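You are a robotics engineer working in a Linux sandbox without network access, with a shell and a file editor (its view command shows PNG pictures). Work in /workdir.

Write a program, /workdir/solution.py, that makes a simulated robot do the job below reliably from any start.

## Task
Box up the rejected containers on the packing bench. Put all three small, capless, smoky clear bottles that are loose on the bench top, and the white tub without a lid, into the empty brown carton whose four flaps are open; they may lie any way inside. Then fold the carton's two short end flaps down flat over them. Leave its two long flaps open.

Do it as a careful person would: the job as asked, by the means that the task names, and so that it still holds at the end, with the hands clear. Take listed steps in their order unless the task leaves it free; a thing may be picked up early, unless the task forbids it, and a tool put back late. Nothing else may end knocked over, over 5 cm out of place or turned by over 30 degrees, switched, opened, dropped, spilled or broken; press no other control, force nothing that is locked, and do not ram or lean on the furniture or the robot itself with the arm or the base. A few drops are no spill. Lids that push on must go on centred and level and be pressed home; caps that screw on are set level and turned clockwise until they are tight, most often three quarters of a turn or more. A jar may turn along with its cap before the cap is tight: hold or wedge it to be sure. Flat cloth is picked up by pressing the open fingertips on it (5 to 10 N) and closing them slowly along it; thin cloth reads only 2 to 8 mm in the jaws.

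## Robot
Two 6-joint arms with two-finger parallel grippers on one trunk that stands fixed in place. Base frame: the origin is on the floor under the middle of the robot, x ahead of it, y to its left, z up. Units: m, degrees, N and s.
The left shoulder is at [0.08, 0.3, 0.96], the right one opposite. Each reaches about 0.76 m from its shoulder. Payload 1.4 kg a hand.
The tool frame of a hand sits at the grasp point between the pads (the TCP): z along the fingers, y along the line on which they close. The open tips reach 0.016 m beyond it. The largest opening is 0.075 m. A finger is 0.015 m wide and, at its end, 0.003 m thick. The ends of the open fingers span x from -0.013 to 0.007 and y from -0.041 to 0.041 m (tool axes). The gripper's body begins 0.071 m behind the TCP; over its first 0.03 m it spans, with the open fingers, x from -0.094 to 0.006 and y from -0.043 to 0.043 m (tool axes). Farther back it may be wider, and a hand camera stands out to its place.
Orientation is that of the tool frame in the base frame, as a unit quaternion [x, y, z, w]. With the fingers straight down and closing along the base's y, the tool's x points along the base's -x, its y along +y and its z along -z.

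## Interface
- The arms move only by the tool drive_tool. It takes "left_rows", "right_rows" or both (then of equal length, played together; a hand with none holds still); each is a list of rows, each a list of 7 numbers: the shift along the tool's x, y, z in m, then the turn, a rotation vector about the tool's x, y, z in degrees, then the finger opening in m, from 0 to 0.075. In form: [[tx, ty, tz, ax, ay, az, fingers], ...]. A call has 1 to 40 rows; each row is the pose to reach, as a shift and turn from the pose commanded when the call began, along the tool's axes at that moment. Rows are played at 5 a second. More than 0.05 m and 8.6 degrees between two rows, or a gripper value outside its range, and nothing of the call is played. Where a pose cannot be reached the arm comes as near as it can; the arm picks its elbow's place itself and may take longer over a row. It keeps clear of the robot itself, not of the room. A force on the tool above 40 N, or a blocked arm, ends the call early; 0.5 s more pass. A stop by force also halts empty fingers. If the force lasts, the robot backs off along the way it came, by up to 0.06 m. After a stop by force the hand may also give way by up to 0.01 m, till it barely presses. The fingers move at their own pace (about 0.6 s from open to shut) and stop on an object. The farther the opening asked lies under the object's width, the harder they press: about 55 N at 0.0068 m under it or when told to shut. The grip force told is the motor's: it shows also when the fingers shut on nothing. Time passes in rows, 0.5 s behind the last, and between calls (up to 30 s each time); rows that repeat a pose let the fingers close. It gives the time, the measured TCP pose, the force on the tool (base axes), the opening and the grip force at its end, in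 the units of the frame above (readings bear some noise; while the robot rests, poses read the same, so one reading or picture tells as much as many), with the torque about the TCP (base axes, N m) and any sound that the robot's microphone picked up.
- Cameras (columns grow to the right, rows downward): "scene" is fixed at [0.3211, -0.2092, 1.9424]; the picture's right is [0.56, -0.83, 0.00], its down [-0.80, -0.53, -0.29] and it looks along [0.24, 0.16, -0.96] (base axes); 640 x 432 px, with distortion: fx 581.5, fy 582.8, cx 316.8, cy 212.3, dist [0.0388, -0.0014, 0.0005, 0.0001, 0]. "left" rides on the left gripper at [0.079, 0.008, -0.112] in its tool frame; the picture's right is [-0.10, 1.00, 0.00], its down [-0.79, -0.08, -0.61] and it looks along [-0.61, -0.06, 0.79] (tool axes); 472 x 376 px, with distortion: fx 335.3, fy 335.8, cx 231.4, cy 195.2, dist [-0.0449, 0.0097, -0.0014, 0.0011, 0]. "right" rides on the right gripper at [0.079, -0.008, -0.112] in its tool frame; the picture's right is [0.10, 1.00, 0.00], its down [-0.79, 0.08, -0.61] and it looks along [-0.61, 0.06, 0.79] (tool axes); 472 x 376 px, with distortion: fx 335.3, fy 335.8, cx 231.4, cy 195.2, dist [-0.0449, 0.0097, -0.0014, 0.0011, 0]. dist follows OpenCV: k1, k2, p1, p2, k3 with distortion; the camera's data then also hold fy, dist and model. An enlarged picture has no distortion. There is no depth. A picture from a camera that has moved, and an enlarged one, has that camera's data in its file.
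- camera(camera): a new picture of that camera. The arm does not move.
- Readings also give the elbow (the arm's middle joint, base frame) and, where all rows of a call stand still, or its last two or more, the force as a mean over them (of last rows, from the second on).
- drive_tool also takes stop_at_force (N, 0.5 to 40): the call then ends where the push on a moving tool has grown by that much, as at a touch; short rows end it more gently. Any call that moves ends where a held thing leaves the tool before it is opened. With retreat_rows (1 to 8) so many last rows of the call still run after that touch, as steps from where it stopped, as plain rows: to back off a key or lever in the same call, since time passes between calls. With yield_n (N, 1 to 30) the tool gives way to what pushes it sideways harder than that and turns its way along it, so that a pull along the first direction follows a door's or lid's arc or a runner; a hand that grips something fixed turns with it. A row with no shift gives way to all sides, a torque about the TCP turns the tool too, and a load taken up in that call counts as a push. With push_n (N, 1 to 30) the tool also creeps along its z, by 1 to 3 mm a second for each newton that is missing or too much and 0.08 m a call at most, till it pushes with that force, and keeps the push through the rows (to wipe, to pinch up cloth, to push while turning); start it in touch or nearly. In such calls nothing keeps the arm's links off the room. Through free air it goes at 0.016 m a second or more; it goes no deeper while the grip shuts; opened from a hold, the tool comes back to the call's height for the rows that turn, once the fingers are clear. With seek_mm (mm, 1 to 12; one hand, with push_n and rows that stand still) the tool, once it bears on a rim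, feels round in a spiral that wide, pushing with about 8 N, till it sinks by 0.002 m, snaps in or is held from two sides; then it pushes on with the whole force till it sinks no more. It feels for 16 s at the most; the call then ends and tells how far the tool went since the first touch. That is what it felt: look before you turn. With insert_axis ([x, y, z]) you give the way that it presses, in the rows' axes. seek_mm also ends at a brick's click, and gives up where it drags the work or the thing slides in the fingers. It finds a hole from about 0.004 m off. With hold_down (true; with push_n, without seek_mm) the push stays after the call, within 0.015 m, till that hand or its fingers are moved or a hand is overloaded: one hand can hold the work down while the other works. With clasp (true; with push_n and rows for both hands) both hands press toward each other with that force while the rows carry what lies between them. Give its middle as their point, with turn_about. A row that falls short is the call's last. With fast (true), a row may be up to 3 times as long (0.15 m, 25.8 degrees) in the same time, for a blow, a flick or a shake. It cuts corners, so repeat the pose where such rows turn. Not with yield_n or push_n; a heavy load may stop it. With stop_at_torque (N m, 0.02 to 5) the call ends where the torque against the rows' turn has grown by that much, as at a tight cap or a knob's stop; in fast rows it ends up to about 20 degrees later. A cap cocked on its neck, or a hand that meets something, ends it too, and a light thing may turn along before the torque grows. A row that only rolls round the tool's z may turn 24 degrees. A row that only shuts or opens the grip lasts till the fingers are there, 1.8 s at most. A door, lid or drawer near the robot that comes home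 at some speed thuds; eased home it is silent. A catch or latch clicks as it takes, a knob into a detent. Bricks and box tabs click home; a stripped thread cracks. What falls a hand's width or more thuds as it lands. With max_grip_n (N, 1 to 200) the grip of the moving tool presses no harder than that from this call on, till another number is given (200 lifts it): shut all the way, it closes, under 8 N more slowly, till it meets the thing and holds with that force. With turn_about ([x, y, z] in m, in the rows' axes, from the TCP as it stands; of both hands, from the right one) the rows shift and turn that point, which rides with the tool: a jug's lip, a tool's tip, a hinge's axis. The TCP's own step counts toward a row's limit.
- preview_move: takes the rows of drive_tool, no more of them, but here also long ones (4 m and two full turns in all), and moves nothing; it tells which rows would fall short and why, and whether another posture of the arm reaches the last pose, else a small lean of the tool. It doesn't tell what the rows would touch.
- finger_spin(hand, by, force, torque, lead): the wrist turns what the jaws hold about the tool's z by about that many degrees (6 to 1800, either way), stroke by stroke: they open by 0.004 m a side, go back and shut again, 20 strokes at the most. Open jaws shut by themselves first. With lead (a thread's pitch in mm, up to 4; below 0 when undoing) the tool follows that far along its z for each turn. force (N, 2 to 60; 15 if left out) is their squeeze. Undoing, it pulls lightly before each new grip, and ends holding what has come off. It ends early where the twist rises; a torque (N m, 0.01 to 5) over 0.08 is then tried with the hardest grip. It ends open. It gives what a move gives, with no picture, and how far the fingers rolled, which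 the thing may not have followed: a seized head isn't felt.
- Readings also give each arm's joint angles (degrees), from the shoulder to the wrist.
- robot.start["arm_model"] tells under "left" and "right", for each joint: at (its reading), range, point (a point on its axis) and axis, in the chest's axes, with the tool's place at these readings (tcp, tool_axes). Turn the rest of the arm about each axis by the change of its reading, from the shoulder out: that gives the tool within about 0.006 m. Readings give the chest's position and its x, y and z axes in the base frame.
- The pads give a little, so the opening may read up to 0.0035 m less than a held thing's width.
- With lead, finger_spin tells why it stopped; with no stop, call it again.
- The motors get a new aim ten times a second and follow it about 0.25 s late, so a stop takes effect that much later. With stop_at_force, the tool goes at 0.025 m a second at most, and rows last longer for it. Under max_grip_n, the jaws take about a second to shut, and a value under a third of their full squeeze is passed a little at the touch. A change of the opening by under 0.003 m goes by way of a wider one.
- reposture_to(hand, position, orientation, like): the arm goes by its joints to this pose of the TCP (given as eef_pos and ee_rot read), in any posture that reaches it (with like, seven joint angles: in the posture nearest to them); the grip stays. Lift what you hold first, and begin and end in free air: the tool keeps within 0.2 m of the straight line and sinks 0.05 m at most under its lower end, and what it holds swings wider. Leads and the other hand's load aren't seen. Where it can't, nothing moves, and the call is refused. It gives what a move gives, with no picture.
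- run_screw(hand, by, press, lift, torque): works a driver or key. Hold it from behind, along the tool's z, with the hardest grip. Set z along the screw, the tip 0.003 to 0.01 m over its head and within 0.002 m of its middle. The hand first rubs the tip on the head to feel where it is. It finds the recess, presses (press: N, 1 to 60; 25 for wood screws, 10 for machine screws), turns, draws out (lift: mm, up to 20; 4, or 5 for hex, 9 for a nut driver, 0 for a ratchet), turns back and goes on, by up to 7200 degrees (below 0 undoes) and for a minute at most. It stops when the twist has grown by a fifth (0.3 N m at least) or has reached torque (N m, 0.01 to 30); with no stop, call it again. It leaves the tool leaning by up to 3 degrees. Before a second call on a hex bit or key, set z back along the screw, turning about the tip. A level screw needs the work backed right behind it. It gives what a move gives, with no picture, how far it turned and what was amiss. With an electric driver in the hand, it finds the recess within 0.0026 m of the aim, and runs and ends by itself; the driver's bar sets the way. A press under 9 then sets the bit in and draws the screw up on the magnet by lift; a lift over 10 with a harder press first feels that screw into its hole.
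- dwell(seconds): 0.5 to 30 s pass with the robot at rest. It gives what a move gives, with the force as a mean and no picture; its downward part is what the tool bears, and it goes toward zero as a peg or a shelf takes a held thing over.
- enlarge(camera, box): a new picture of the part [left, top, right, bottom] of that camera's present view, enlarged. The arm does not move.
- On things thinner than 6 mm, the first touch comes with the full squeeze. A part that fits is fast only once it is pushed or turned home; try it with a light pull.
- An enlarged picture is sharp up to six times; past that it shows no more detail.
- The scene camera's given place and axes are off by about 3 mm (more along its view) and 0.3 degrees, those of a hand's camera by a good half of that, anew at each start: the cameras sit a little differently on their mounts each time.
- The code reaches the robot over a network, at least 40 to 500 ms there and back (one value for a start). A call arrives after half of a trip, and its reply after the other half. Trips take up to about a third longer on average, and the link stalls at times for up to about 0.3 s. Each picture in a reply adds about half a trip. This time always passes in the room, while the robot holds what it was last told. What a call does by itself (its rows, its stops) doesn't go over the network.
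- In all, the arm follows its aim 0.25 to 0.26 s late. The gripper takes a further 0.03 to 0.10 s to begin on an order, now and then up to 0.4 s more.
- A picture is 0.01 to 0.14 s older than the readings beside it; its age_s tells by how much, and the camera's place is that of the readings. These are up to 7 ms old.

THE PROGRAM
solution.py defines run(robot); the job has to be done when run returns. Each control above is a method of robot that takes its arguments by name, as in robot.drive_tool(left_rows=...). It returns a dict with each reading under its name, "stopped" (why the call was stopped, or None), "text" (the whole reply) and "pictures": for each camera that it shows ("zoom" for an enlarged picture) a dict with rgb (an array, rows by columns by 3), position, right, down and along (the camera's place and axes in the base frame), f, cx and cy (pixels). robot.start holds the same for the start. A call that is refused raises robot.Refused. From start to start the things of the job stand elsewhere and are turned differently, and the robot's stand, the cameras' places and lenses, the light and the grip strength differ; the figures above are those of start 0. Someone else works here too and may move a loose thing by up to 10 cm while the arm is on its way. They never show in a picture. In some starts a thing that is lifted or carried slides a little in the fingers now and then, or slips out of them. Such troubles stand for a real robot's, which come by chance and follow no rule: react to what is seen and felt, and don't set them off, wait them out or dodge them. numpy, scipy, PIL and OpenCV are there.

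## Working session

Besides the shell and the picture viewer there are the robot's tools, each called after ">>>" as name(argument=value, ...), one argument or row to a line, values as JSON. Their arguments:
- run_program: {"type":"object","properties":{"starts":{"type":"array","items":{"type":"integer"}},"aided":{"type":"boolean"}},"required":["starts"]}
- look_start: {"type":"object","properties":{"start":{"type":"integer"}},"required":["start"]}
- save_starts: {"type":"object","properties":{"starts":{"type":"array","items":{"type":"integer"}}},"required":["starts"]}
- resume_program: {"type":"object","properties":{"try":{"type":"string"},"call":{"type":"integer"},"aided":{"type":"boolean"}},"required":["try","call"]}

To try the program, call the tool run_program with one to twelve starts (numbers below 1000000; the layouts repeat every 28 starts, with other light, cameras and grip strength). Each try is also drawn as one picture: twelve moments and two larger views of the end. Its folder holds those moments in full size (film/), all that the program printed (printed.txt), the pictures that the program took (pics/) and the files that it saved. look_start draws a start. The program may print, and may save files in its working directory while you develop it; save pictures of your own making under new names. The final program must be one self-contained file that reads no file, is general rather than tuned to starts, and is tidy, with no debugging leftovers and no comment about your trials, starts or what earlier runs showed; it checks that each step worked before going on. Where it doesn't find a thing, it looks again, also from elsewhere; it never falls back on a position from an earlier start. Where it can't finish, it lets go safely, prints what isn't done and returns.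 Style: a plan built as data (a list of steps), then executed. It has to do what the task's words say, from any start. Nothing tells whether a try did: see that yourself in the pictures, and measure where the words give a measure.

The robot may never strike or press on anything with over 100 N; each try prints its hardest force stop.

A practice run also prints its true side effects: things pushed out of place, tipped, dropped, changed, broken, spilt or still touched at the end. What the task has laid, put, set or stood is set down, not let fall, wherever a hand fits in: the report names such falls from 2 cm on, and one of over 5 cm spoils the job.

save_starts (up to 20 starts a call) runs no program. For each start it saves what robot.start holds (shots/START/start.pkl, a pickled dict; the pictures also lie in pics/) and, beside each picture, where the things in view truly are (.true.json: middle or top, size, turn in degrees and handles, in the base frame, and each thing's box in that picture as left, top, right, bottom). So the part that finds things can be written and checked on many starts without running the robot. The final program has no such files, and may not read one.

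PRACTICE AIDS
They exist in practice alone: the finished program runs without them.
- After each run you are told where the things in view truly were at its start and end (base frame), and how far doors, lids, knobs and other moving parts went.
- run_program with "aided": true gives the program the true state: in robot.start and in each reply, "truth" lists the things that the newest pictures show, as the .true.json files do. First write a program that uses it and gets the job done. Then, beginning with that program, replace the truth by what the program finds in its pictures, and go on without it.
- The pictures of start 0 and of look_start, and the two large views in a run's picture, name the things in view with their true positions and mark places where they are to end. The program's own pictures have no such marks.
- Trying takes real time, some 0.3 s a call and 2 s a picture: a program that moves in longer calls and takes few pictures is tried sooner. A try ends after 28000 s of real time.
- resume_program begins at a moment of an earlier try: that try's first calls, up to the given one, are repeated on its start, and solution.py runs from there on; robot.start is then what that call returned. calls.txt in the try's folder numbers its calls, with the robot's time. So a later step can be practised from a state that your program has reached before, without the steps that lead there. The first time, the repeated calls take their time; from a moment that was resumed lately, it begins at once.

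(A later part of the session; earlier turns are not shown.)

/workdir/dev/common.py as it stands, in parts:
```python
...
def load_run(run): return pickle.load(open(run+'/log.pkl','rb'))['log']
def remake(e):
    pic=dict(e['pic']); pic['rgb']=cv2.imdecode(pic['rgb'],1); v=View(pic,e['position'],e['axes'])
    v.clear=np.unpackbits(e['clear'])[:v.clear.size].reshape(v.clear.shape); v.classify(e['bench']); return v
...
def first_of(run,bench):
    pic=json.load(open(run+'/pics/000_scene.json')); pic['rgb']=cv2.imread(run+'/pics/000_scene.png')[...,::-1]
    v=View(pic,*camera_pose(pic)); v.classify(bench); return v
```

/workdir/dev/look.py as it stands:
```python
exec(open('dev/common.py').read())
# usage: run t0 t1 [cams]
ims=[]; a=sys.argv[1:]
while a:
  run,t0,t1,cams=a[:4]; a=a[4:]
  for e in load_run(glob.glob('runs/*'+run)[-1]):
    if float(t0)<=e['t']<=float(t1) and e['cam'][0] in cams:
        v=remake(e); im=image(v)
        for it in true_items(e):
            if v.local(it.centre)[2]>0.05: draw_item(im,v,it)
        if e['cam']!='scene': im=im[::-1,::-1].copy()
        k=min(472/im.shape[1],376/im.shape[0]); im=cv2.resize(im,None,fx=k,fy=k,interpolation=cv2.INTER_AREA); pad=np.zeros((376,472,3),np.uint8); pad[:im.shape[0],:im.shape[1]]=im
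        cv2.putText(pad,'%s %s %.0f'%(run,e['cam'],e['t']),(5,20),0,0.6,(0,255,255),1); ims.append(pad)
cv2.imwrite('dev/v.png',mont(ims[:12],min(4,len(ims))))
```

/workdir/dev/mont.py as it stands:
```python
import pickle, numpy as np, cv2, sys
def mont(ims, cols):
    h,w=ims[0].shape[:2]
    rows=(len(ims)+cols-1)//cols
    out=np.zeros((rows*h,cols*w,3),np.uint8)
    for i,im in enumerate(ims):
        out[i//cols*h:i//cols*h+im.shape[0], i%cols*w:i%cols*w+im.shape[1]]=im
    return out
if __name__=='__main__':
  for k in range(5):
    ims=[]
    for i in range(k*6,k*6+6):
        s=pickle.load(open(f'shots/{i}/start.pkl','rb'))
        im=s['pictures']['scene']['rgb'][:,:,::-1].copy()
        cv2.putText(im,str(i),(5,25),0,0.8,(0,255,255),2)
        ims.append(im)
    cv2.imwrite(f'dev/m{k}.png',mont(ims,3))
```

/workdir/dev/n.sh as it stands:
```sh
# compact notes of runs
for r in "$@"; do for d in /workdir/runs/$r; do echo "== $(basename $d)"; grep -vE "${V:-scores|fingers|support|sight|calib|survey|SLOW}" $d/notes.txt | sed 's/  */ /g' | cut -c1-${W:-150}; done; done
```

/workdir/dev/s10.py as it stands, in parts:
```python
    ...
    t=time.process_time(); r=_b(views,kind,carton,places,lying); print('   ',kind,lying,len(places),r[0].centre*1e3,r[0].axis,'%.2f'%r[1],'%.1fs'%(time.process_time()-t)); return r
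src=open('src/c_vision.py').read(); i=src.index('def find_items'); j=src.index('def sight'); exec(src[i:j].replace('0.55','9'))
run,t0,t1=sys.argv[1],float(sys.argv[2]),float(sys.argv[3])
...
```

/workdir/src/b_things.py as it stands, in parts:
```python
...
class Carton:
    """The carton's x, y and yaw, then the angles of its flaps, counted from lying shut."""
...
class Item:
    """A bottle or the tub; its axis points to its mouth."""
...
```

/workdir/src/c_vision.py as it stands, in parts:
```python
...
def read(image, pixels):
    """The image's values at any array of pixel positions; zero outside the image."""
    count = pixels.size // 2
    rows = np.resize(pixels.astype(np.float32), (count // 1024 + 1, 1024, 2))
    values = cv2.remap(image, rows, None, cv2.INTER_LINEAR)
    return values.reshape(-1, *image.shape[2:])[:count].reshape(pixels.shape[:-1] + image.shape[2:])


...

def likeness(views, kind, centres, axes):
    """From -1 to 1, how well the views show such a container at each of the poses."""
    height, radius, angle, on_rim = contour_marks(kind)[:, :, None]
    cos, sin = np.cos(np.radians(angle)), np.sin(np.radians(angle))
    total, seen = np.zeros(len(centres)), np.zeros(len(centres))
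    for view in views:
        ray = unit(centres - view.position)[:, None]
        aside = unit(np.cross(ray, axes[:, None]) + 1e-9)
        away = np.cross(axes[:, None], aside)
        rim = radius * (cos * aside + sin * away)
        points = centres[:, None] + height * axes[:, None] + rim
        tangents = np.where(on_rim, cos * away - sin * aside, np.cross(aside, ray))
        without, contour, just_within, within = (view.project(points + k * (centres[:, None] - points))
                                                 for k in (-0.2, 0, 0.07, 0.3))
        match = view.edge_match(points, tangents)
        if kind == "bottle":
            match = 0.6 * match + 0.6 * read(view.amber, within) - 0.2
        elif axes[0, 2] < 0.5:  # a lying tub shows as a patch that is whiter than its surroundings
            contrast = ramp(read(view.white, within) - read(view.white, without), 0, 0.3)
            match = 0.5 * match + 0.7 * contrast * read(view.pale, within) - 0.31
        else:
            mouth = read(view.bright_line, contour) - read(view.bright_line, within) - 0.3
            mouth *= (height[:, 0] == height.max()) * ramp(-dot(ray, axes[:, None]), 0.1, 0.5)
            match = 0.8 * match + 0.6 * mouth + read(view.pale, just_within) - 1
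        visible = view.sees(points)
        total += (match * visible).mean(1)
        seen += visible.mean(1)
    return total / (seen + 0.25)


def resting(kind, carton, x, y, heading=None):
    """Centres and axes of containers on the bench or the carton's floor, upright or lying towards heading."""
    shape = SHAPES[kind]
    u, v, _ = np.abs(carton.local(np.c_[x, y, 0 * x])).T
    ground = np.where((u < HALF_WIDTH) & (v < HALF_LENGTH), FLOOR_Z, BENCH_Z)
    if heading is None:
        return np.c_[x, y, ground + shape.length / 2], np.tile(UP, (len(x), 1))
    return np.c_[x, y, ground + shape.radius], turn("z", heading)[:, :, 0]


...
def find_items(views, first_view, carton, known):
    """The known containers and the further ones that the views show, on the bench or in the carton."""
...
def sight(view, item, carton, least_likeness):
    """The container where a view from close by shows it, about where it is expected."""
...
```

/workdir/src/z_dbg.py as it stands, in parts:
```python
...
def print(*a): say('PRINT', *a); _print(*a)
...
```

>>> run_program(
  starts=[113,121,124,125,126],
  aided=true,
)

```text
start 113: the program ran to its end; ended at 470 s after 192 calls; force stops 0; side effects: none; picture: runs/025_start113/film.png
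truly, at the start (base frame, m): retained sample bottle middle [0.673, -0.311, 0.862], turned -89.0 degrees; bench carton middle [0.558, 0.034, 0.871], turned 90.0 degrees; retained sample bottle middle [0.595, 0.298, 0.862], turned -33.0 degrees; cracked bottle middle [0.705, -0.43, 0.862], turned 113.0 degrees; small tub middle [0.671, 0.391, 0.869], turned 38.0 degrees; bench carton first short flap middle [0.557, 0.196, 0.968], turned to 100.0 degrees (shut 0.0, open 115.0); bench carton second short flap middle [0.559, -0.13, 0.968], turned to 103.0 degrees (shut 0.0, open 115.0); bench carton first long flap middle [0.441, 0.033, 0.973], turned to 106.0 degrees (shut 0.0, open 115.0); tool drawer middle [0.624, -0.45, 0.695], slid to 0.0 (shut 0.0, open 0.36); bench carton second long flap middle [0.678, 0.035, 0.972], turned to 109.0 degrees (shut 0.0, open 115.0); packed carton first long flap middle [0.817, 0.418, 0.928], turned to 3.7 degrees (shut 0.0, open 115.0)
truly, at the end (base frame, m): retained sample bottle middle [0.54, 0.066, 0.868], turned -3.0 degrees; bench carton middle [0.558, 0.034, 0.871], turned 90.0 degrees; retained sample bottle middle [0.553, -0.056, 0.848], turned 30.0 degrees; cracked bottle middle [0.547, 0.118, 0.868], turned -159.0 degrees; small tub middle [0.607, 0.016, 0.856], turned 9.0 degrees; bench carton first short flap middle [0.558, 0.138, 0.92], turned to -0.0 degrees (shut 0.0, open 115.0); bench carton second short flap middle [0.559, -0.07, 0.92], turned to -0.0 degrees (shut 0.0, open 115.0); bench carton first long flap middle [0.441, 0.033, 0.973], turned to 106.1 degrees (shut 0.0, open 115.0)
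truly, parts that move: bench carton first short flap turns from 0 (shut) to 115 (open) degrees: 100 at the start, -0 to 100 on the way, -0 at the end; bench carton second short flap turns from 0 (shut) to 115 (open) degrees: 103 at the start, -0 to 103 on the way, -0 at the end; bench carton first long flap turns from 0 (shut) to 115 (open) degrees: 106 at the start, 106 to 106.1 on the way, 106.1 at the end; tool drawer slides from 0 (shut) to 360 (open) mm: 0 at the start, 0 to 0 on the way, 0 at the end; bench carton second long flap turns from 0 (shut) to 115 (open) degrees: 109 at the start, 109 to 109.1 on the way, 109.1 at the end; packed carton first long flap turns from 0 (shut) to 115 (open) degrees: 3.7 at the start, 3.7 to 3.7 on the way, 3.7 at the end; packed carton second short flap turns from 0 (shut) to 115 (open) degrees: -0 at the start, -0 to -0 on the way, -0 at the end; packed carton first short flap turns from 0 (shut) to 115 (open) degrees: -0 at the start, -0 to -0 on the way, -0 at the end
pack container 1 of 4: the bottle is not in the left hand
pack container 3 of 4: the tub is not in the left hand
pack container 3 of 4: the tub is no longer where it was
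pack container 3 of 4: the tub is no longer where it was
pack container 4 of 4: the bottle is no longer where it was
The containers are in the carton and its short flaps are down.

start 121: the program ran to its end; ended at 1149 s after 442 calls; force stops 0; side effects: none; picture: runs/025_start121/film.png
truly, at the start (base frame, m): retained sample bottle middle [0.517, -0.311, 0.862], turned 94.0 degrees; bench carton middle [0.596, 0.013, 0.871], turned 86.0 degrees; retained sample bottle middle [0.693, 0.241, 0.862], turned 157.0 degrees; cracked bottle middle [0.585, -0.392, 0.862], turned -162.0 degrees; small tub middle [0.625, 0.398, 0.869], turned 177.0 degrees; bench carton first short flap middle [0.606, 0.174, 0.968], turned to 100.0 degrees (shut 0.0, open 115.0); bench carton second short flap middle [0.586, -0.151, 0.968], turned to 103.0 degrees (shut 0.0, open 115.0); bench carton first long flap middle [0.479, 0.02, 0.973], turned to 106.0 degrees (shut 0.0, open 115.0); tool drawer middle [0.624, -0.4, 0.695], slid to 0.0 (shut 0.0, open 0.36); bench carton second long flap middle [0.715, 0.006, 0.972], turned to 109.0 degrees (shut 0.0, open 115.0)
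truly, at the end (base frame, m): bench carton middle [0.596, 0.013, 0.871], turned 86.0 degrees; retained sample bottle middle [0.571, -0.062, 0.868], turned 119.0 degrees; cracked bottle middle [0.602, 0.085, 0.868], turned -83.0 degrees; small tub middle [0.626, -0.01, 0.856], turned -170.0 degrees; bench carton first short flap middle [0.606, 0.175, 0.968], turned to 100.0 degrees (shut 0.0, open 115.0); bench carton second short flap middle [0.586, -0.151, 0.968], turned to 103.0 degrees (shut 0.0, open 115.0); bench carton first long flap middle [0.479, 0.02, 0.973], turned to 106.1 degrees (shut 0.0, open 115.0)
truly, parts that move: bench carton first short flap turns from 0 (shut) to 115 (open) degrees: 100 at the start, 100 to 100 on the way, 100 at the end; bench carton second short flap turns from 0 (shut) to 115 (open) degrees: 103 at the start, 103 to 103 on the way, 103 at the end; bench carton first long flap turns from 0 (shut) to 115 (open) degrees: 106 at the start, 106 to 106.1 on the way, 106.1 at the end; tool drawer slides from 0 (shut) to 360 (open) mm: 0 at the start, 0 to 0 on the way, 0 at the end; bench carton second long flap turns from 0 (shut) to 115 (open) degrees: 109 at the start, 109 to 109.1 on the way, 109.1 at the end; scale tare button slides from 0 (shut) to 5 (open) mm: -0 at the start, -0 to -0 on the way, -0 at the end; packed carton first long flap turns from 0 (shut) to 115 (open) degrees: 3.7 at the start, 3.7 to 3.7 on the way, 3.7 at the end; packed carton second short flap turns from 0 (shut) to 115 (open) degrees: -0 at the start, -0 to -0 on the way, -0 at the end
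pack container 1 of 4: the tub is not in the left hand
pack container 1 of 4: the bottle is not in the right hand
pack container 2 of 4: the tub is no longer where it was
pack container 3 of 4: the tub is no longer where it was
pack container 3 of 4: the tub is no longer where it was
pack container 3 of 4: the tub is no longer where it was
pack container 3 of 4: the tub is no longer where it was
pack container 4 of 4: no further container is in sight and within reach
pack container 4 of 4: no further container is in sight and within reach
pack container 4 of 4: no further container is in sight and within reach
pack container 4 of 4: no further container is in sight and within reach
pack container 4 of 4: no further container is in sight and within reach
pack container 4 of 4: no further container is in sight and within reach
Not done: pack container 4 of 4; fold the short flaps

start 124: the program ran to its end; ended at 386 s after 152 calls; force stops 0; side effects: none; picture: runs/025_start124/film.png
truly, at the start (base frame, m): retained sample bottle middle [0.597, -0.269, 0.862], turned 63.0 degrees; bench carton middle [0.604, -0.028, 0.871], turned 95.0 degrees; retained sample bottle middle [0.57, 0.22, 0.862], turned -172.0 degrees; cracked bottle middle [0.625, -0.432, 0.862], turned -106.0 degrees; small tub middle [0.511, 0.369, 0.869], turned 98.0 degrees; bench carton first short flap middle [0.591, 0.133, 0.968], turned to 100.0 degrees (shut 0.0, open 115.0); bench carton second short flap middle [0.617, -0.192, 0.968], turned to 103.0 degrees (shut 0.0, open 115.0); bench carton first long flap middle [0.487, -0.037, 0.973], turned to 106.0 degrees (shut 0.0, open 115.0); tool drawer middle [0.624, -0.4, 0.695], slid to 0.0 (shut 0.0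, open 0.36); bench carton second long flap middle [0.723, -0.018, 0.972], turned to 109.0 degrees (shut 0.0, open 115.0)
truly, at the end (base frame, m): retained sample bottle middle [0.586, 0.036, 0.868], turned 90.0 degrees; bench carton middle [0.604, -0.028, 0.871], turned 95.0 degrees; retained sample bottle middle [0.592, -0.061, 0.868], turned -137.0 degrees; cracked bottle middle [0.588, -0.011, 0.868], turned -17.0 degrees; small tub middle [0.649, -0.007, 0.875], turned 143.0 degrees; bench carton first short flap middle [0.596, 0.076, 0.92], turned to -0.0 degrees (shut 0.0, open 115.0); bench carton second short flap middle [0.613, -0.132, 0.92], turned to -0.0 degrees (shut 0.0, open 115.0); bench carton first long flap middle [0.487, -0.037, 0.973], turned to 106.1 degrees (shut 0.0, open 115.0)
truly, parts that move: bench carton first short flap turns from 0 (shut) to 115 (open) degrees: 100 at the start, -0 to 100 on the way, -0 at the end; bench carton second short flap turns from 0 (shut) to 115 (open) degrees: 103 at the start, -0 to 103 on the way, -0 at the end; bench carton first long flap turns from 0 (shut) to 115 (open) degrees: 106 at the start, 106 to 106.1 on the way, 106.1 at the end; tool drawer slides from 0 (shut) to 360 (open) mm: 0 at the start, 0 to 0 on the way, 0 at the end; bench carton second long flap turns from 0 (shut) to 115 (open) degrees: 109 at the start, 109 to 109.1 on the way, 109.1 at the end; scale tare button slides from 0 (shut) to 5 (open) mm: -0 at the start, -0 to -0 on the way, -0 at the end; packed carton first long flap turns from 0 (shut) to 115 (open) degrees: 3.7 at the start, 3.7 to 3.7 on the way, 3.7 at the end; packed carton second short flap turns from 0 (shut) to 115 (open) degrees: -0 at the start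, -0 to -0 on the way, -0 at the end
pack container 1 of 4: the bottle is no longer where it was
pack container 1 of 4: the bottle is not in the left hand
pack container 1 of 4: the tub is not in the left hand
The containers are in the carton and its short flaps are down.

start 125: the program ran to its end; ended at 353 s after 155 calls; force stops 0; side effects: none; picture: runs/025_start125/film.png
truly, at the start (base frame, m): retained sample bottle middle [0.612, -0.322, 0.862], turned -17.0 degrees; bench carton middle [0.65, 0.0, 0.871], turned -90.0 degrees; retained sample bottle middle [0.761, 0.338, 0.862], turned -123.0 degrees; cracked bottle middle [0.717, -0.269, 0.862], turned -16.0 degrees; small tub middle [0.629, 0.244, 0.869], turned -68.0 degrees; bench carton first short flap middle [0.65, -0.162, 0.968], turned to 100.0 degrees (shut 0.0, open 115.0); bench carton second short flap middle [0.65, 0.164, 0.968], turned to 103.0 degrees (shut 0.0, open 115.0); bench carton second long flap middle [0.53, 0.0, 0.972], turned to 109.0 degrees (shut 0.0, open 115.0); tool drawer middle [0.674, -0.4, 0.695], slid to 0.0 (shut 0.0, open 0.36)
truly, at the end (base frame, m): retained sample bottle middle [0.7, -0.061, 0.868], turned 21.0 degrees; bench carton middle [0.65, 0.0, 0.871], turned -90.0 degrees; retained sample bottle middle [0.625, -0.035, 0.868], turned 155.0 degrees; cracked bottle middle [0.615, 0.033, 0.868], turned 51.0 degrees; small tub middle [0.668, 0.034, 0.875], turned -19.0 degrees; bench carton first short flap middle [0.65, -0.104, 0.92], turned to -0.0 degrees (shut 0.0, open 115.0); bench carton second short flap middle [0.65, 0.104, 0.922], turned to 2.9 degrees (shut 0.0, open 115.0)
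truly, parts that move: bench carton first short flap turns from 0 (shut) to 115 (open) degrees: 100 at the start, -0 to 100 on the way, -0 at the end; bench carton second short flap turns from 0 (shut) to 115 (open) degrees: 103 at the start, 2.8 to 103 on the way, 2.9 at the end; bench carton second long flap turns from 0 (shut) to 115 (open) degrees: 109 at the start, 109 to 109.1 on the way, 109.1 at the end; tool drawer slides from 0 (shut) to 360 (open) mm: 0 at the start, 0 to 0 on the way, 0 at the end; bench carton first long flap turns from 0 (shut) to 115 (open) degrees: 106 at the start, 106 to 106.1 on the way, 106.1 at the end; packed carton first long flap turns from 0 (shut) to 115 (open) degrees: 3.7 at the start, 3.7 to 3.7 on the way, 3.7 at the end; packed carton second short flap turns from 0 (shut) to 115 (open) degrees: -0 at the start, -0 to -0 on the way, -0 at the end; print button slides from 0 (shut) to 5 (open) mm: -0 at the start, -0 to -0 on the way, -0 at the end
pack container 1 of 4: the bottle is not in the right hand
pack container 4 of 4: the tub is not in the left hand
pack container 4 of 4: the tub is no longer where it was
The containers are in the carton and its short flaps are down.

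start 126: the program ran to its end; ended at 437 s after 159 calls; force stops 0; side effects: none; picture: runs/025_start126/film.png
truly, at the start (base frame, m): retained sample bottle middle [0.64, -0.433, 0.862], turned -100.0 degrees; bench carton middle [0.587, -0.025, 0.871], turned 86.0 degrees; retained sample bottle middle [0.547, 0.187, 0.862], turned 114.0 degrees; cracked bottle middle [0.541, -0.321, 0.862], turned 46.0 degrees; small tub middle [0.564, 0.428, 0.869], turned -163.0 degrees; bench carton first short flap middle [0.597, 0.136, 0.968], turned to 100.0 degrees (shut 0.0, open 115.0); bench carton second short flap middle [0.576, -0.189, 0.968], turned to 103.0 degrees (shut 0.0, open 115.0); bench carton first long flap middle [0.47, -0.017, 0.973], turned to 106.0 degrees (shut 0.0, open 115.0); tool drawer middle [0.624, -0.45, 0.695], slid to 0.0 (shut 0.0, open 0.36); packed carton first long flap middle [0.817, 0.418, 0.928], turned to 3.7 degrees (shut 0.0, open 115.0)
truly, at the end (base frame, m): retained sample bottle middle [0.558, -0.019, 0.848], turned -2.0 degrees; bench carton middle [0.587, -0.025, 0.871], turned 86.0 degrees; retained sample bottle middle [0.551, -0.107, 0.868], turned 95.0 degrees; cracked bottle middle [0.615, 0.044, 0.868], turned 89.0 degrees; small tub middle [0.623, -0.084, 0.856], turned -172.0 degrees; bench carton first short flap middle [0.594, 0.079, 0.92], turned to -0.0 degrees (shut 0.0, open 115.0); bench carton second short flap middle [0.58, -0.129, 0.92], turned to -0.0 degrees (shut 0.0, open 115.0); bench carton first long flap middle [0.47, -0.018, 0.973], turned to 106.1 degrees (shut 0.0, open 115.0)
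truly, parts that move: bench carton first short flap turns from 0 (shut) to 115 (open) degrees: 100 at the start, -0 to 100 on the way, -0 at the end; bench carton second short flap turns from 0 (shut) to 115 (open) degrees: 103 at the start, -0 to 103 on the way, -0 at the end; bench carton first long flap turns from 0 (shut) to 115 (open) degrees: 106 at the start, 106 to 106.1 on the way, 106.1 at the end; tool drawer slides from 0 (shut) to 360 (open) mm: 0 at the start, 0 to 0 on the way, 0 at the end; packed carton first long flap turns from 0 (shut) to 115 (open) degrees: 3.7 at the start, 3.7 to 3.7 on the way, 3.7 at the end; bench carton second long flap turns from 0 (shut) to 115 (open) degrees: 109 at the start, 109 to 109.1 on the way, 109.1 at the end; packed carton second short flap turns from 0 (shut) to 115 (open) degrees: -0 at the start, -0 to -0 on the way, -0 at the end; packed carton second long flap turns from 0 (shut) to 115 (open) degrees: 6.7 at the start, 6.7 to 6.7 on the way, 6.7 at the end
pack container 1 of 4: the tub is not in the left hand
pack container 1 of 4: the bottle is not in the right hand
pack container 4 of 4: the tub is no longer where it was
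The containers are in the carton and its short flaps are down.
```

```bash
cd /workdir; V='support|calib|SLOW|scores|fingers' W=185 sh dev/n.sh 025_start121 | head -60;  V='support|calib|SLOW|scores|fingers|survey' W=120 sh dev/n.sh 025_start113 025_start125 025_start126 | grep -A7 -E "==|grasp left t~" | grep -vE "^--"
```

```text
== 025_start121
 5.4 carton now [595.4 7.1 -3.5 99.9 102.4 105.7 108.8]
 60.0 survey carton [595.4 7.1] -3.5 e [-0.6 -5.9] loose b[585, -397]e[0, -5, 0] b[517, -316]e[0, -5, 0] b[690, 236]e[-3, -5, 0] t[625, 392]e[0, -6, -1] packed
 60.0 grasp left t[625, 392]e[0, -6, -1] 10/58 score -0
 69.2 sight [ 2.7 -0.5 1.3] 0.51
 72.1 sight [ 6.4 -0. 0.2] 0.60
 82.2 INJECT at [612.9 276.3 915.6]
 89.1 PRINT pack container 1 of 4: the tub is not in the left hand
 96.7 survey carton [595.4 7.1] -3.5 e [-0.6 -5.9] loose b[585, -397]e[0, -5, 0] b[517, -316]e[0, -5, 0] b[690, 236]e[-3, -5, 0] t~[554, 261]e[-2, -5, 1] tilt89 packed
 96.7 grasp right b[517, -316]e[0, -5, 0] 0/58 score -0
 105.0 sight [0. 0. 0.] 0.60
 108.2 sight [-1.8 -0.1 0.8] 0.65
 119.3 INJECT at [ 568.8 -273.5 933.3]
 126.8 STOP drive_tool None ['heard: thud']
 126.8 PRINT pack container 1 of 4: the bottle is not in the right hand
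 188.6 survey carton [595.4 7.1] -3.5 e [-0.6 -5.9] loose b[585, -397]e[0, -5, 0] b[690, 236]e[-3, -5, 0] t~[554, 261]e[-2, -5, 1] tilt89 packed
 188.6 grasp right b[585, -397]e[0, -5, 0] -10/58 score -0
 193.1 sight [ 0.6 -0.7 2. ] 0.63
 196.4 sight [ 1.8 -1.1 -0.5] 0.64
 223.0 released at [ 1.5 94.2 877. ] tilt 6 61/57
 288.1 survey carton [595.4 7.1] -3.5 e [-0.6 -5.9] loose b[690, 236]e[-3, -5, 0] t~[554, 261]e[-2, -5, 1] tilt89 packed b[602, 80]e[0, -5, 0]
 288.1 grasp left t~[554, 261]e[-2, -5, 1] tilt89 -10/60 score -2
 292.6 PRINT pack container 2 of 4: the tub is no longer where it was
 353.7 survey carton [595.4 7.1] -3.5 e [-0.6 -5.9] loose b[690, 236]e[-3, -5, 0] t~[554, 261]e[-2, -5, 1] tilt89 packed b[602, 80]e[0, -5, 0]
 353.7 grasp left b[690, 236]e[-3, -5, 0] -40/62 score -2
 359.3 sight [ 3.1 -3.6 2.2] 0.57
 362.5 sight [ 1.9 -1. 0.1] 0.61
 388.4 released at [-16.9 -91.8 873.5] tilt 5 -78/56
 390.7 track left [ 2. -1.5 8.7] [-0.1 -0.5 -0.3 -0.4 0.1 0.1]
 454.6 survey carton [595.4 7.1] -3.5 e [-0.6 -5.9] loose t~[554, 261]e[-2, -5, 1] tilt89 packed b[602, 80]e[0, -5, 0] b[571, -71]e[0, -9, 0]
 454.6 grasp left t~[554, 261]e[-2, -5, 1] tilt89 -20/25 score -3
 459.3 sight [ 7.2 -3.8 -3.1] 0.42
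 462.4 PRINT pack container 3 of 4: the tub is no longer where it was
 524.4 survey carton [595.4 7.1] -3.5 e [-0.6 -5.9] loose t~[557, 259]e[1, -7, 1] tilt89 packed b[602, 80]e[0, -5, 0] b[571, -71]e[0, -9, 0]
 524.4 grasp left t~[557, 259]e[1, -7, 1] tilt89 -30/45 score -4
 529.0 sight [-3.5 1.2 1.5] 0.23
 532.2 PRINT pack container 3 of 4: the tub is no longer where it was
 594.1 survey carton [595.4 7.1] -3.5 e [-0.6 -5.9] loose t~[555, 259]e[-1, -7, 1] tilt89 packed b[602, 80]e[0, -5, 0] b[571, -71]e[0, -9, 0]
 594.1 grasp left t~[555, 259]e[-1, -7, 1] tilt89 -30/60 score -6
 598.6 PRINT pack container 3 of 4: the tub is no longer where it was
 660.8 survey carton [595.4 7.1] -3.5 e [-0.6 -5.9] loose t~[555, 278]e[-1, 12, 1] tilt89 packed b[602, 80]e[0, -5, 0] b[571, -71]e[0, -9, 0]
 660.8 grasp left t~[555, 278]e[-1, 12, 1] tilt89 -20/15 score -1
 665.8 PRINT pack container 3 of 4: the tub is no longer where it was
 729.2 survey carton [595.4 7.1] -3.5 e [-0.6 -5.9] loose t~[556, 260]e[0, -6, 1] tilt89 packed b[602, 80]e[0, -5, 0] b[571, -71]e[0, -9, 0]
 729.2 grasp left t~[556, 260]e[0, -6, 1] tilt89 -10/10 score -8
 734.5 sight [ 0.3 -1.8 0.3] 0.46
 737.8 sight [ 0.4 -0. 2.9] 0.30
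 761.9 released at [ 29.4 -14.9 882. ] tilt 121 -53/45
 763.8 path gap 2
 827.1 survey carton [595.4 7.1] -3.5 e [-0.6 -5.9] loose packed b[602, 80]e[0, -5, 0] b[571, -71]e[0, -9, 0] t~[626, -16]e[0, -6, 1] tilt89
 880.9 survey carton [595.4 7.1] -3.5 e [-0.6 -5.9] loose packed b[602, 80]e[0, -5, 0] b[571, -71]e[0, -9, 0] t~[626, -16]e[0, -6, 1] tilt89
 880.9 PRINT pack container 4 of 4: no further container is in sight and within reach
 934.2 survey carton [595.4 7.1] -3.5 e [-0.6 -5.9] loose packed b[602, 80]e[0, -5, 0] b[571, -71]e[0, -9, 0] t~[626, -16]e[0, -6, 1] tilt89
 934.2 PRINT pack container 4 of 4: no further container is in sight and within reach
 987.5 survey carton [595.4 7.1] -3.5 e [-0.6 -5.9] loose packed b[602, 80]e[0, -5, 0] b[571, -71]e[0, -9, 0] t~[626, -16]e[0, -6, 1] tilt89
 987.5 PRINT pack container 4 of 4: no further container is in sight and within reach
1041.3 survey carton [595.4 7.1] -3.5 e [-0.6 -5.9] loose packed b[602, 80]e[0, -5, 0] b[571, -71]e[0, -9, 0] t~[626, -16]e[0, -6, 1] tilt89
1041.3 PRINT pack container 4 of 4: no further container is in sight and within reach
1094.7 survey carton [595.4 7.1] -3.5 e [-0.6 -5.9] loose packed b[602, 80]e[0, -5, 0] b[571, -71]e[0, -9, 0] t~[626, -16]e[0, -6, 1] tilt89
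1094.7 PRINT pack container 4 of 4: no further container is in sight and within reach
== 025_start113
 4.9 carton now [558.3 31.1 0.3 99.4 102.6 105.9 108.2]
 53.4 grasp left b[593, 294]e[-2, -4, 0] 0/58 score -0
 62.1 sight [0.9 0.9 2.9] 0.58
 65.1 sight [ 2.1 2.9 -0.5] 0.58
 76.4 INJECT at [595.2 288.2 901.9]
 83.2 PRINT pack container 1 of 4: the bottle is not in the left hand
 90.4 grasp right b[674, -314]e[1, -3, 0] 0/58 score -0
 234.7 grasp left t~[593, 429]e[1, -3, 1] tilt89 -50/40 score -3
 242.7 PRINT pack container 3 of 4: the tub is no longer where it was
 249.7 grasp left t~[592, 428]e[0, -4, 1] tilt89 -50/60 score -3
 257.5 PRINT pack container 3 of 4: the tub is no longer where it was
 312.2 grasp left t~[598, 433]e[6, 1, 1] tilt89 -30/25 score -6
 317.2 sight [-4.5 -2.2 4.3] 0.37
 320.1 sight [ 1.1 -1.3 -1.1] 0.25
 326.6 path gap 3
 344.2 released at [ 44.4 -15.5 872.9] tilt 104 -56/39
 346.3 path gap 4
 354.5 grasp left b~[598, 227]e[7, -4, -23] tilt43 -80/55 score -18
 363.4 sight [ 0. -0.3 1.5] 0.46
== 025_start125
 4.5 carton now [649.1 4.4 0. 101.7 99.2 108.9 104.3]
 48.0 grasp right b[609, -314]e[-3, 8, 0] 0/58 score -0
 55.5 sight [ 5.1 -3.4 2.2] 0.51
 57.6 sight [ 4.3 -1.9 0.1] 0.55
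 66.7 INJECT at [ 641.2 -298.2 925.4]
 73.2 PRINT pack container 1 of 4: the bottle is not in the right hand
 81.0 grasp right b[633, -317]e[-2, 6, 0] 0/58 score -0
== 025_start126
 5.5 carton now [589. -23.5 -3.7 99.7 102.7 106.3 108.4]
 62.4 grasp left t[566, 430]e[2, 2, -1] 15/58 score -0
 71.8 sight [6.3 2.9 1.1] 0.51
 75.1 sight [-0.3 2.1 0.6] 0.59
 86.2 INJECT at [616.7 239.8 934.6]
 93.1 PRINT pack container 1 of 4: the tub is not in the left hand
 101.4 grasp right b[644, -434]e[4, -1, 0] -15/58 score -0
 312.5 grasp left t~[613, 192]e[6, 7, -22] tilt45 -70/60 score -5
 322.8 PRINT pack container 4 of 4: the tub is no longer where it was
 331.7 grasp left t~[613, 192]e[6, 7, -22] tilt45 -70/60 score -7
 342.0 sight [-1. 4.3 9.3] 0.26
 345.6 sight [-2.1 10.7 11.9] 0.29
 370.4 released at [ 29.2 -14.9 880.1] tilt 100 -57/51
 372.7 track left [ -0.9 0.3 -10.9] [-0. 0.6 0.8 -0.6 0. 0.2]
 374.1 path gap 5
 437.1 flap angle 0
 437.1 flap angle 0
```

```bash
cd /workdir; python3 dev/look.py 025_start121 292 293 l 025_start121 459 463 l 025_start121 598 599 l 025_start113 242 243 l 025_start113 257 258 l 025_start126 322 323 l 025_start121 126 140 s; grep -E "truth|scores" runs/025_start121/notes.txt | sed -n 3,12p | cut -c1-150; python3 - <<'E'
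exec(open('/workdir/dev/common.py').read())
for e in load_run('runs/025_start121'):
    b=[(t['centre'],t['tilt']) for t in e['truth'] or [] if 'bottle' in t['name'] and t['tilt']>5]
    if b and e['t']<200: print(e['t'],e['cam'],b)
E
```

```text
 134.4   scores b0.75 b~0.47 b0.51 b~0.30 b-0.07 b~0.13 t0.32 t~0.67
 146.8   scores b0.02 b~0.24
 154.7   scores b-0.05 b~0.12
 161.9   scores b0.09 b~0.23
 168.2   scores b0.09 b~0.15
 177.9   scores b0.17 b~0.10
 188.6   scores b-0.01 b~0.10
 234.5   scores b0.81 b~0.37 b0.51 b~0.31 t0.32 t~0.68
 246.4   scores b0.02 b~0.26
 254.4   scores b0.09 b~0.20
134.4 scene [([0.413, 0.267, 0.022], 90)]
134.4 scene [([0.413, 0.267, 0.022], 90)]
134.4 scene [([0.413, 0.267, 0.022], 90)]
142.3 left [([0.413, 0.267, 0.022], 90)]
150.6 right [([0.413, 0.267, 0.022], 90)]
158.1 left [([0.413, 0.267, 0.022], 90)]
165.0 right [([0.413, 0.267, 0.022], 90)]
172.9 left [([0.413, 0.267, 0.022], 90)]
183.0 right [([0.413, 0.267, 0.022], 90)]
193.1 right [([0.413, 0.267, 0.022], 90)]
196.4 right [([0.413, 0.267, 0.022], 90)]
```

View /workdir/dev/v.png

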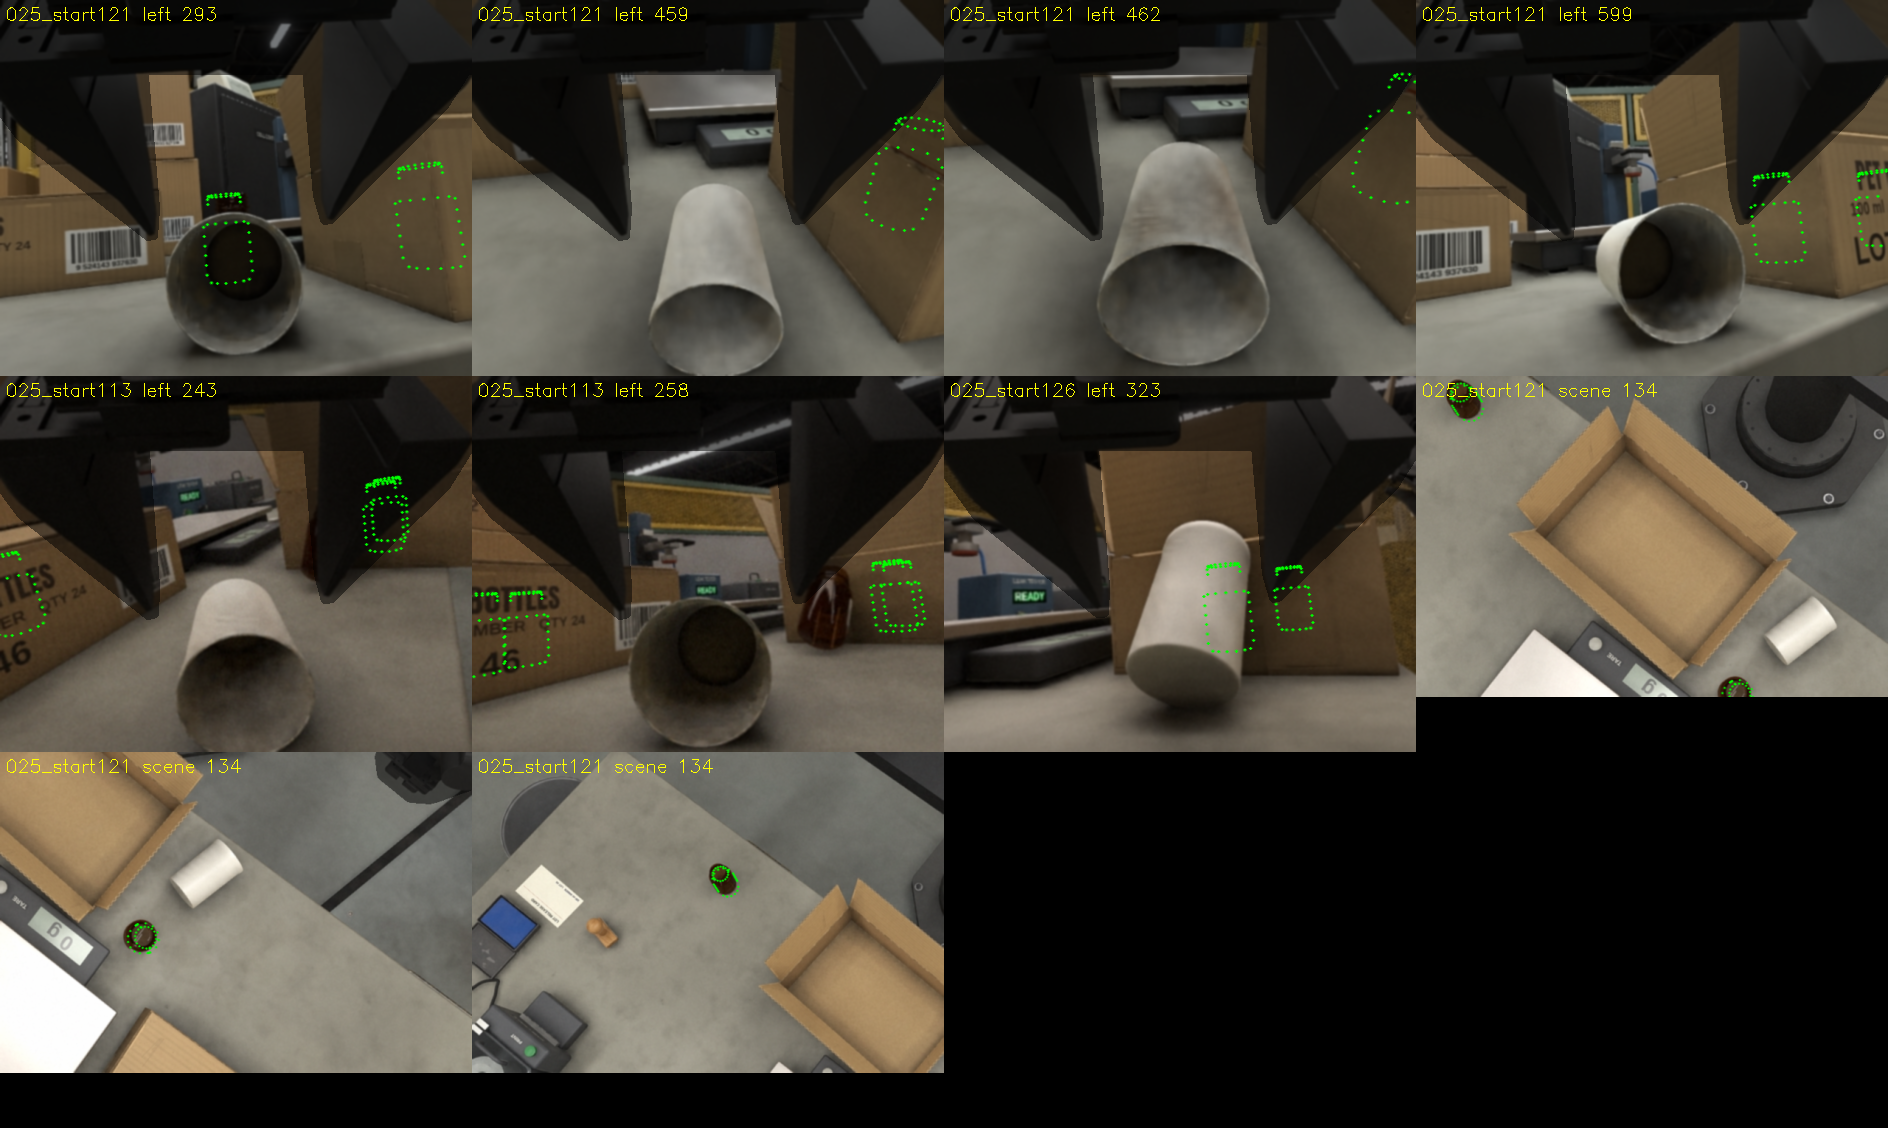

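```bash
cd /workdir; export OMP_NUM_THREADS=1; cat > dev/s18.py <<'E'
exec(open('dev/common.py').read())
import re
src=open('src/c_vision.py').read(); base=src[src.index('def likeness'):src.index('def resting')]
line='match = 0.5 * match + 0.7 * contrast * read(view.pale, within) - 0.31'
variants={'now':line,'edge':'match = 0.8 * match','mix':'match = 0.8 * match + 0.4 * contrast * read(view.pale, within) - 0.2'}
cases=[]
for run in ('025_start121','025_start113','025_start126'):
    L=load_run('runs/'+run); first=first_of('runs/'+run,[e for e in L if e['cam']=='scene'][-1]['bench'])
    for l in open('runs/%s/notes.txt'%run):
        if 'grasp left t~' in l:
            t=float(l.split()[0]); hs=[]
            for e in L:
                if t<e['t']<t+14:
                    if e['cam']=='scene': break
                    hs.append(e)
            k=max(i for i,e in enumerate(L) if e['cam']=='scene' and e['t']<=t+0.01); sc=L[k-2:k+1]; c=Carton(sc[-1]['carton'])
            it=[i for i in find_items([remake(e) for e in sc],first,c,[]) if i.kind=='tub'][0]
            cases+=[(run,e,it,c) for e in hs]
for run,e,it,c in cases:
    v=remake(e); out=''
    for name,l in variants.items():
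        exec(base.replace(line,l))
        for flip in (0,1):
            i2=Item('tub',it.centre,it.axis*(np.sign(it.axis@(v.position-it.centre)) if flip else 1),False)
            if flip or name=='now':
                s=sight(v,i2,c,-9); out+=' | %s %s %.2f'%(name,((s.centre-it.centre)*1e3).round(),likeness([v],'tub',s.centre[None],s.axis[None])[0])
    away=Item('tub',it.centre+[0.03,0.06,0],i2.axis,False); exec(base.replace(line,variants['edge'])); s=sight(v,away,c,-9)
    print(run[-3:],e['t'],out,'|| moved %.2f'%likeness([v],'tub',s.centre[None],s.axis[None])[0])
E
python3 dev/s18.py
```

```text
121 292.6  | now [  0. -12.   4.] 0.12 | now [ 2. -1.  0.] 0.07 | edge [ 2. -1.  0.] 0.50 | mix [ 2. -1.  0.] 0.34 || moved 0.13
121 459.3  | now [ 7. -4. -3.] 0.42 | now [-1. -1.  3.] 0.41 | edge [ 2. -2.  0.] 0.51 | mix [ 2. -2.  0.] 0.54 || moved 0.15
121 462.4  | now [ 7. -3. -3.] 0.14 | now [ 1. -1.  2.] 0.22 | edge [ 1. -1.  2.] 0.48 | mix [ 1. -1.  2.] 0.41 || moved 0.14
121 529.0  | now [ 3. -0.  2.] 0.19 | now [ 1. -0.  1.] 0.21 | edge [ 0. -1.  1.] 0.48 | mix [ 0. -1.  1.] 0.41 || moved 0.15
121 532.2  | now [ 6. -4.  3.] 0.06 | now [ 2. -1.  1.] 0.09 | edge [ 0. -0.  1.] 0.39 | mix [ 0. -0.  1.] 0.28 || moved 0.10
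121 598.6  | now [ 3. -2. -3.] 0.09 | now [ 2. -1. -1.] 0.12 | edge [ 2. -1. -1.] 0.46 | mix [ 2. -1. -1.] 0.34 || moved 0.14
121 665.8  | now [ 2. -2. -3.] 0.43 | now [ 2. -1.  2.] 0.46 | edge [ 1. -1.  1.] 0.53 | mix [ 1. -1.  1.] 0.59 || moved 0.12
121 734.5  | now [ 3. -2. -3.] 0.41 | now [ 3. -2. -0.] 0.48 | edge [ 2. -2.  1.] 0.49 | mix [ 2. -2.  2.] 0.57 || moved 0.09
121 737.8  | now [ 5. -2. -1.] 0.22 | now [ 3. -2.  3.] 0.33 | edge [ 3. -2.  2.] 0.49 | mix [ 3. -2.  2.] 0.48 || moved 0.11
113 242.7  | now [  6. -12.   7.] 0.30 | now [-2.  2.  4.] 0.21 | edge [-1.  0.  3.] 0.43 | mix [-2.  2.  4.] 0.38 || moved 0.16
113 257.5  | now [ 2. -1.  0.] 0.00 | now [1. 3. 1.] 0.04 | edge [1. 3. 1.] 0.46 | mix [1. 3. 1.] 0.30 || moved 0.13
113 317.2  | now [ 5. -5. -2.] 0.34 | now [-0.  0.  5.] 0.36 | edge [ 1. -1.  1.] 0.45 | mix [ 1. -1.  1.] 0.48 || moved 0.23
113 320.1  | now [ 2. -3.  1.] 0.16 | now [-1. -0.  3.] 0.23 | edge [-0. -1.  3.] 0.41 | mix [-0. -1.  3.] 0.37 || moved 0.21
126 322.8  | now [-8.  2. 13.] 0.23 | now [-8.  2. 13.] 0.23 | edge [-5.  2.  2.] 0.16 | mix [-9. -0.  8.] 0.19 || moved 0.18
126 342.0  | now [  2. -12.  12.] 0.28 | now [  2. -12.  12.] 0.28 | edge [ 3. -7. -2.] 0.20 | mix [ 1. -8. 13.] 0.25 || moved 0.25
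126 345.6  | now [ 4. -5.  7.] 0.15 | now [ 4. -5.  7.] 0.15 | edge [-5. -5.  1.] 0.11 | mix [ 4. -5.  7.] 0.15 || moved 0.19
```

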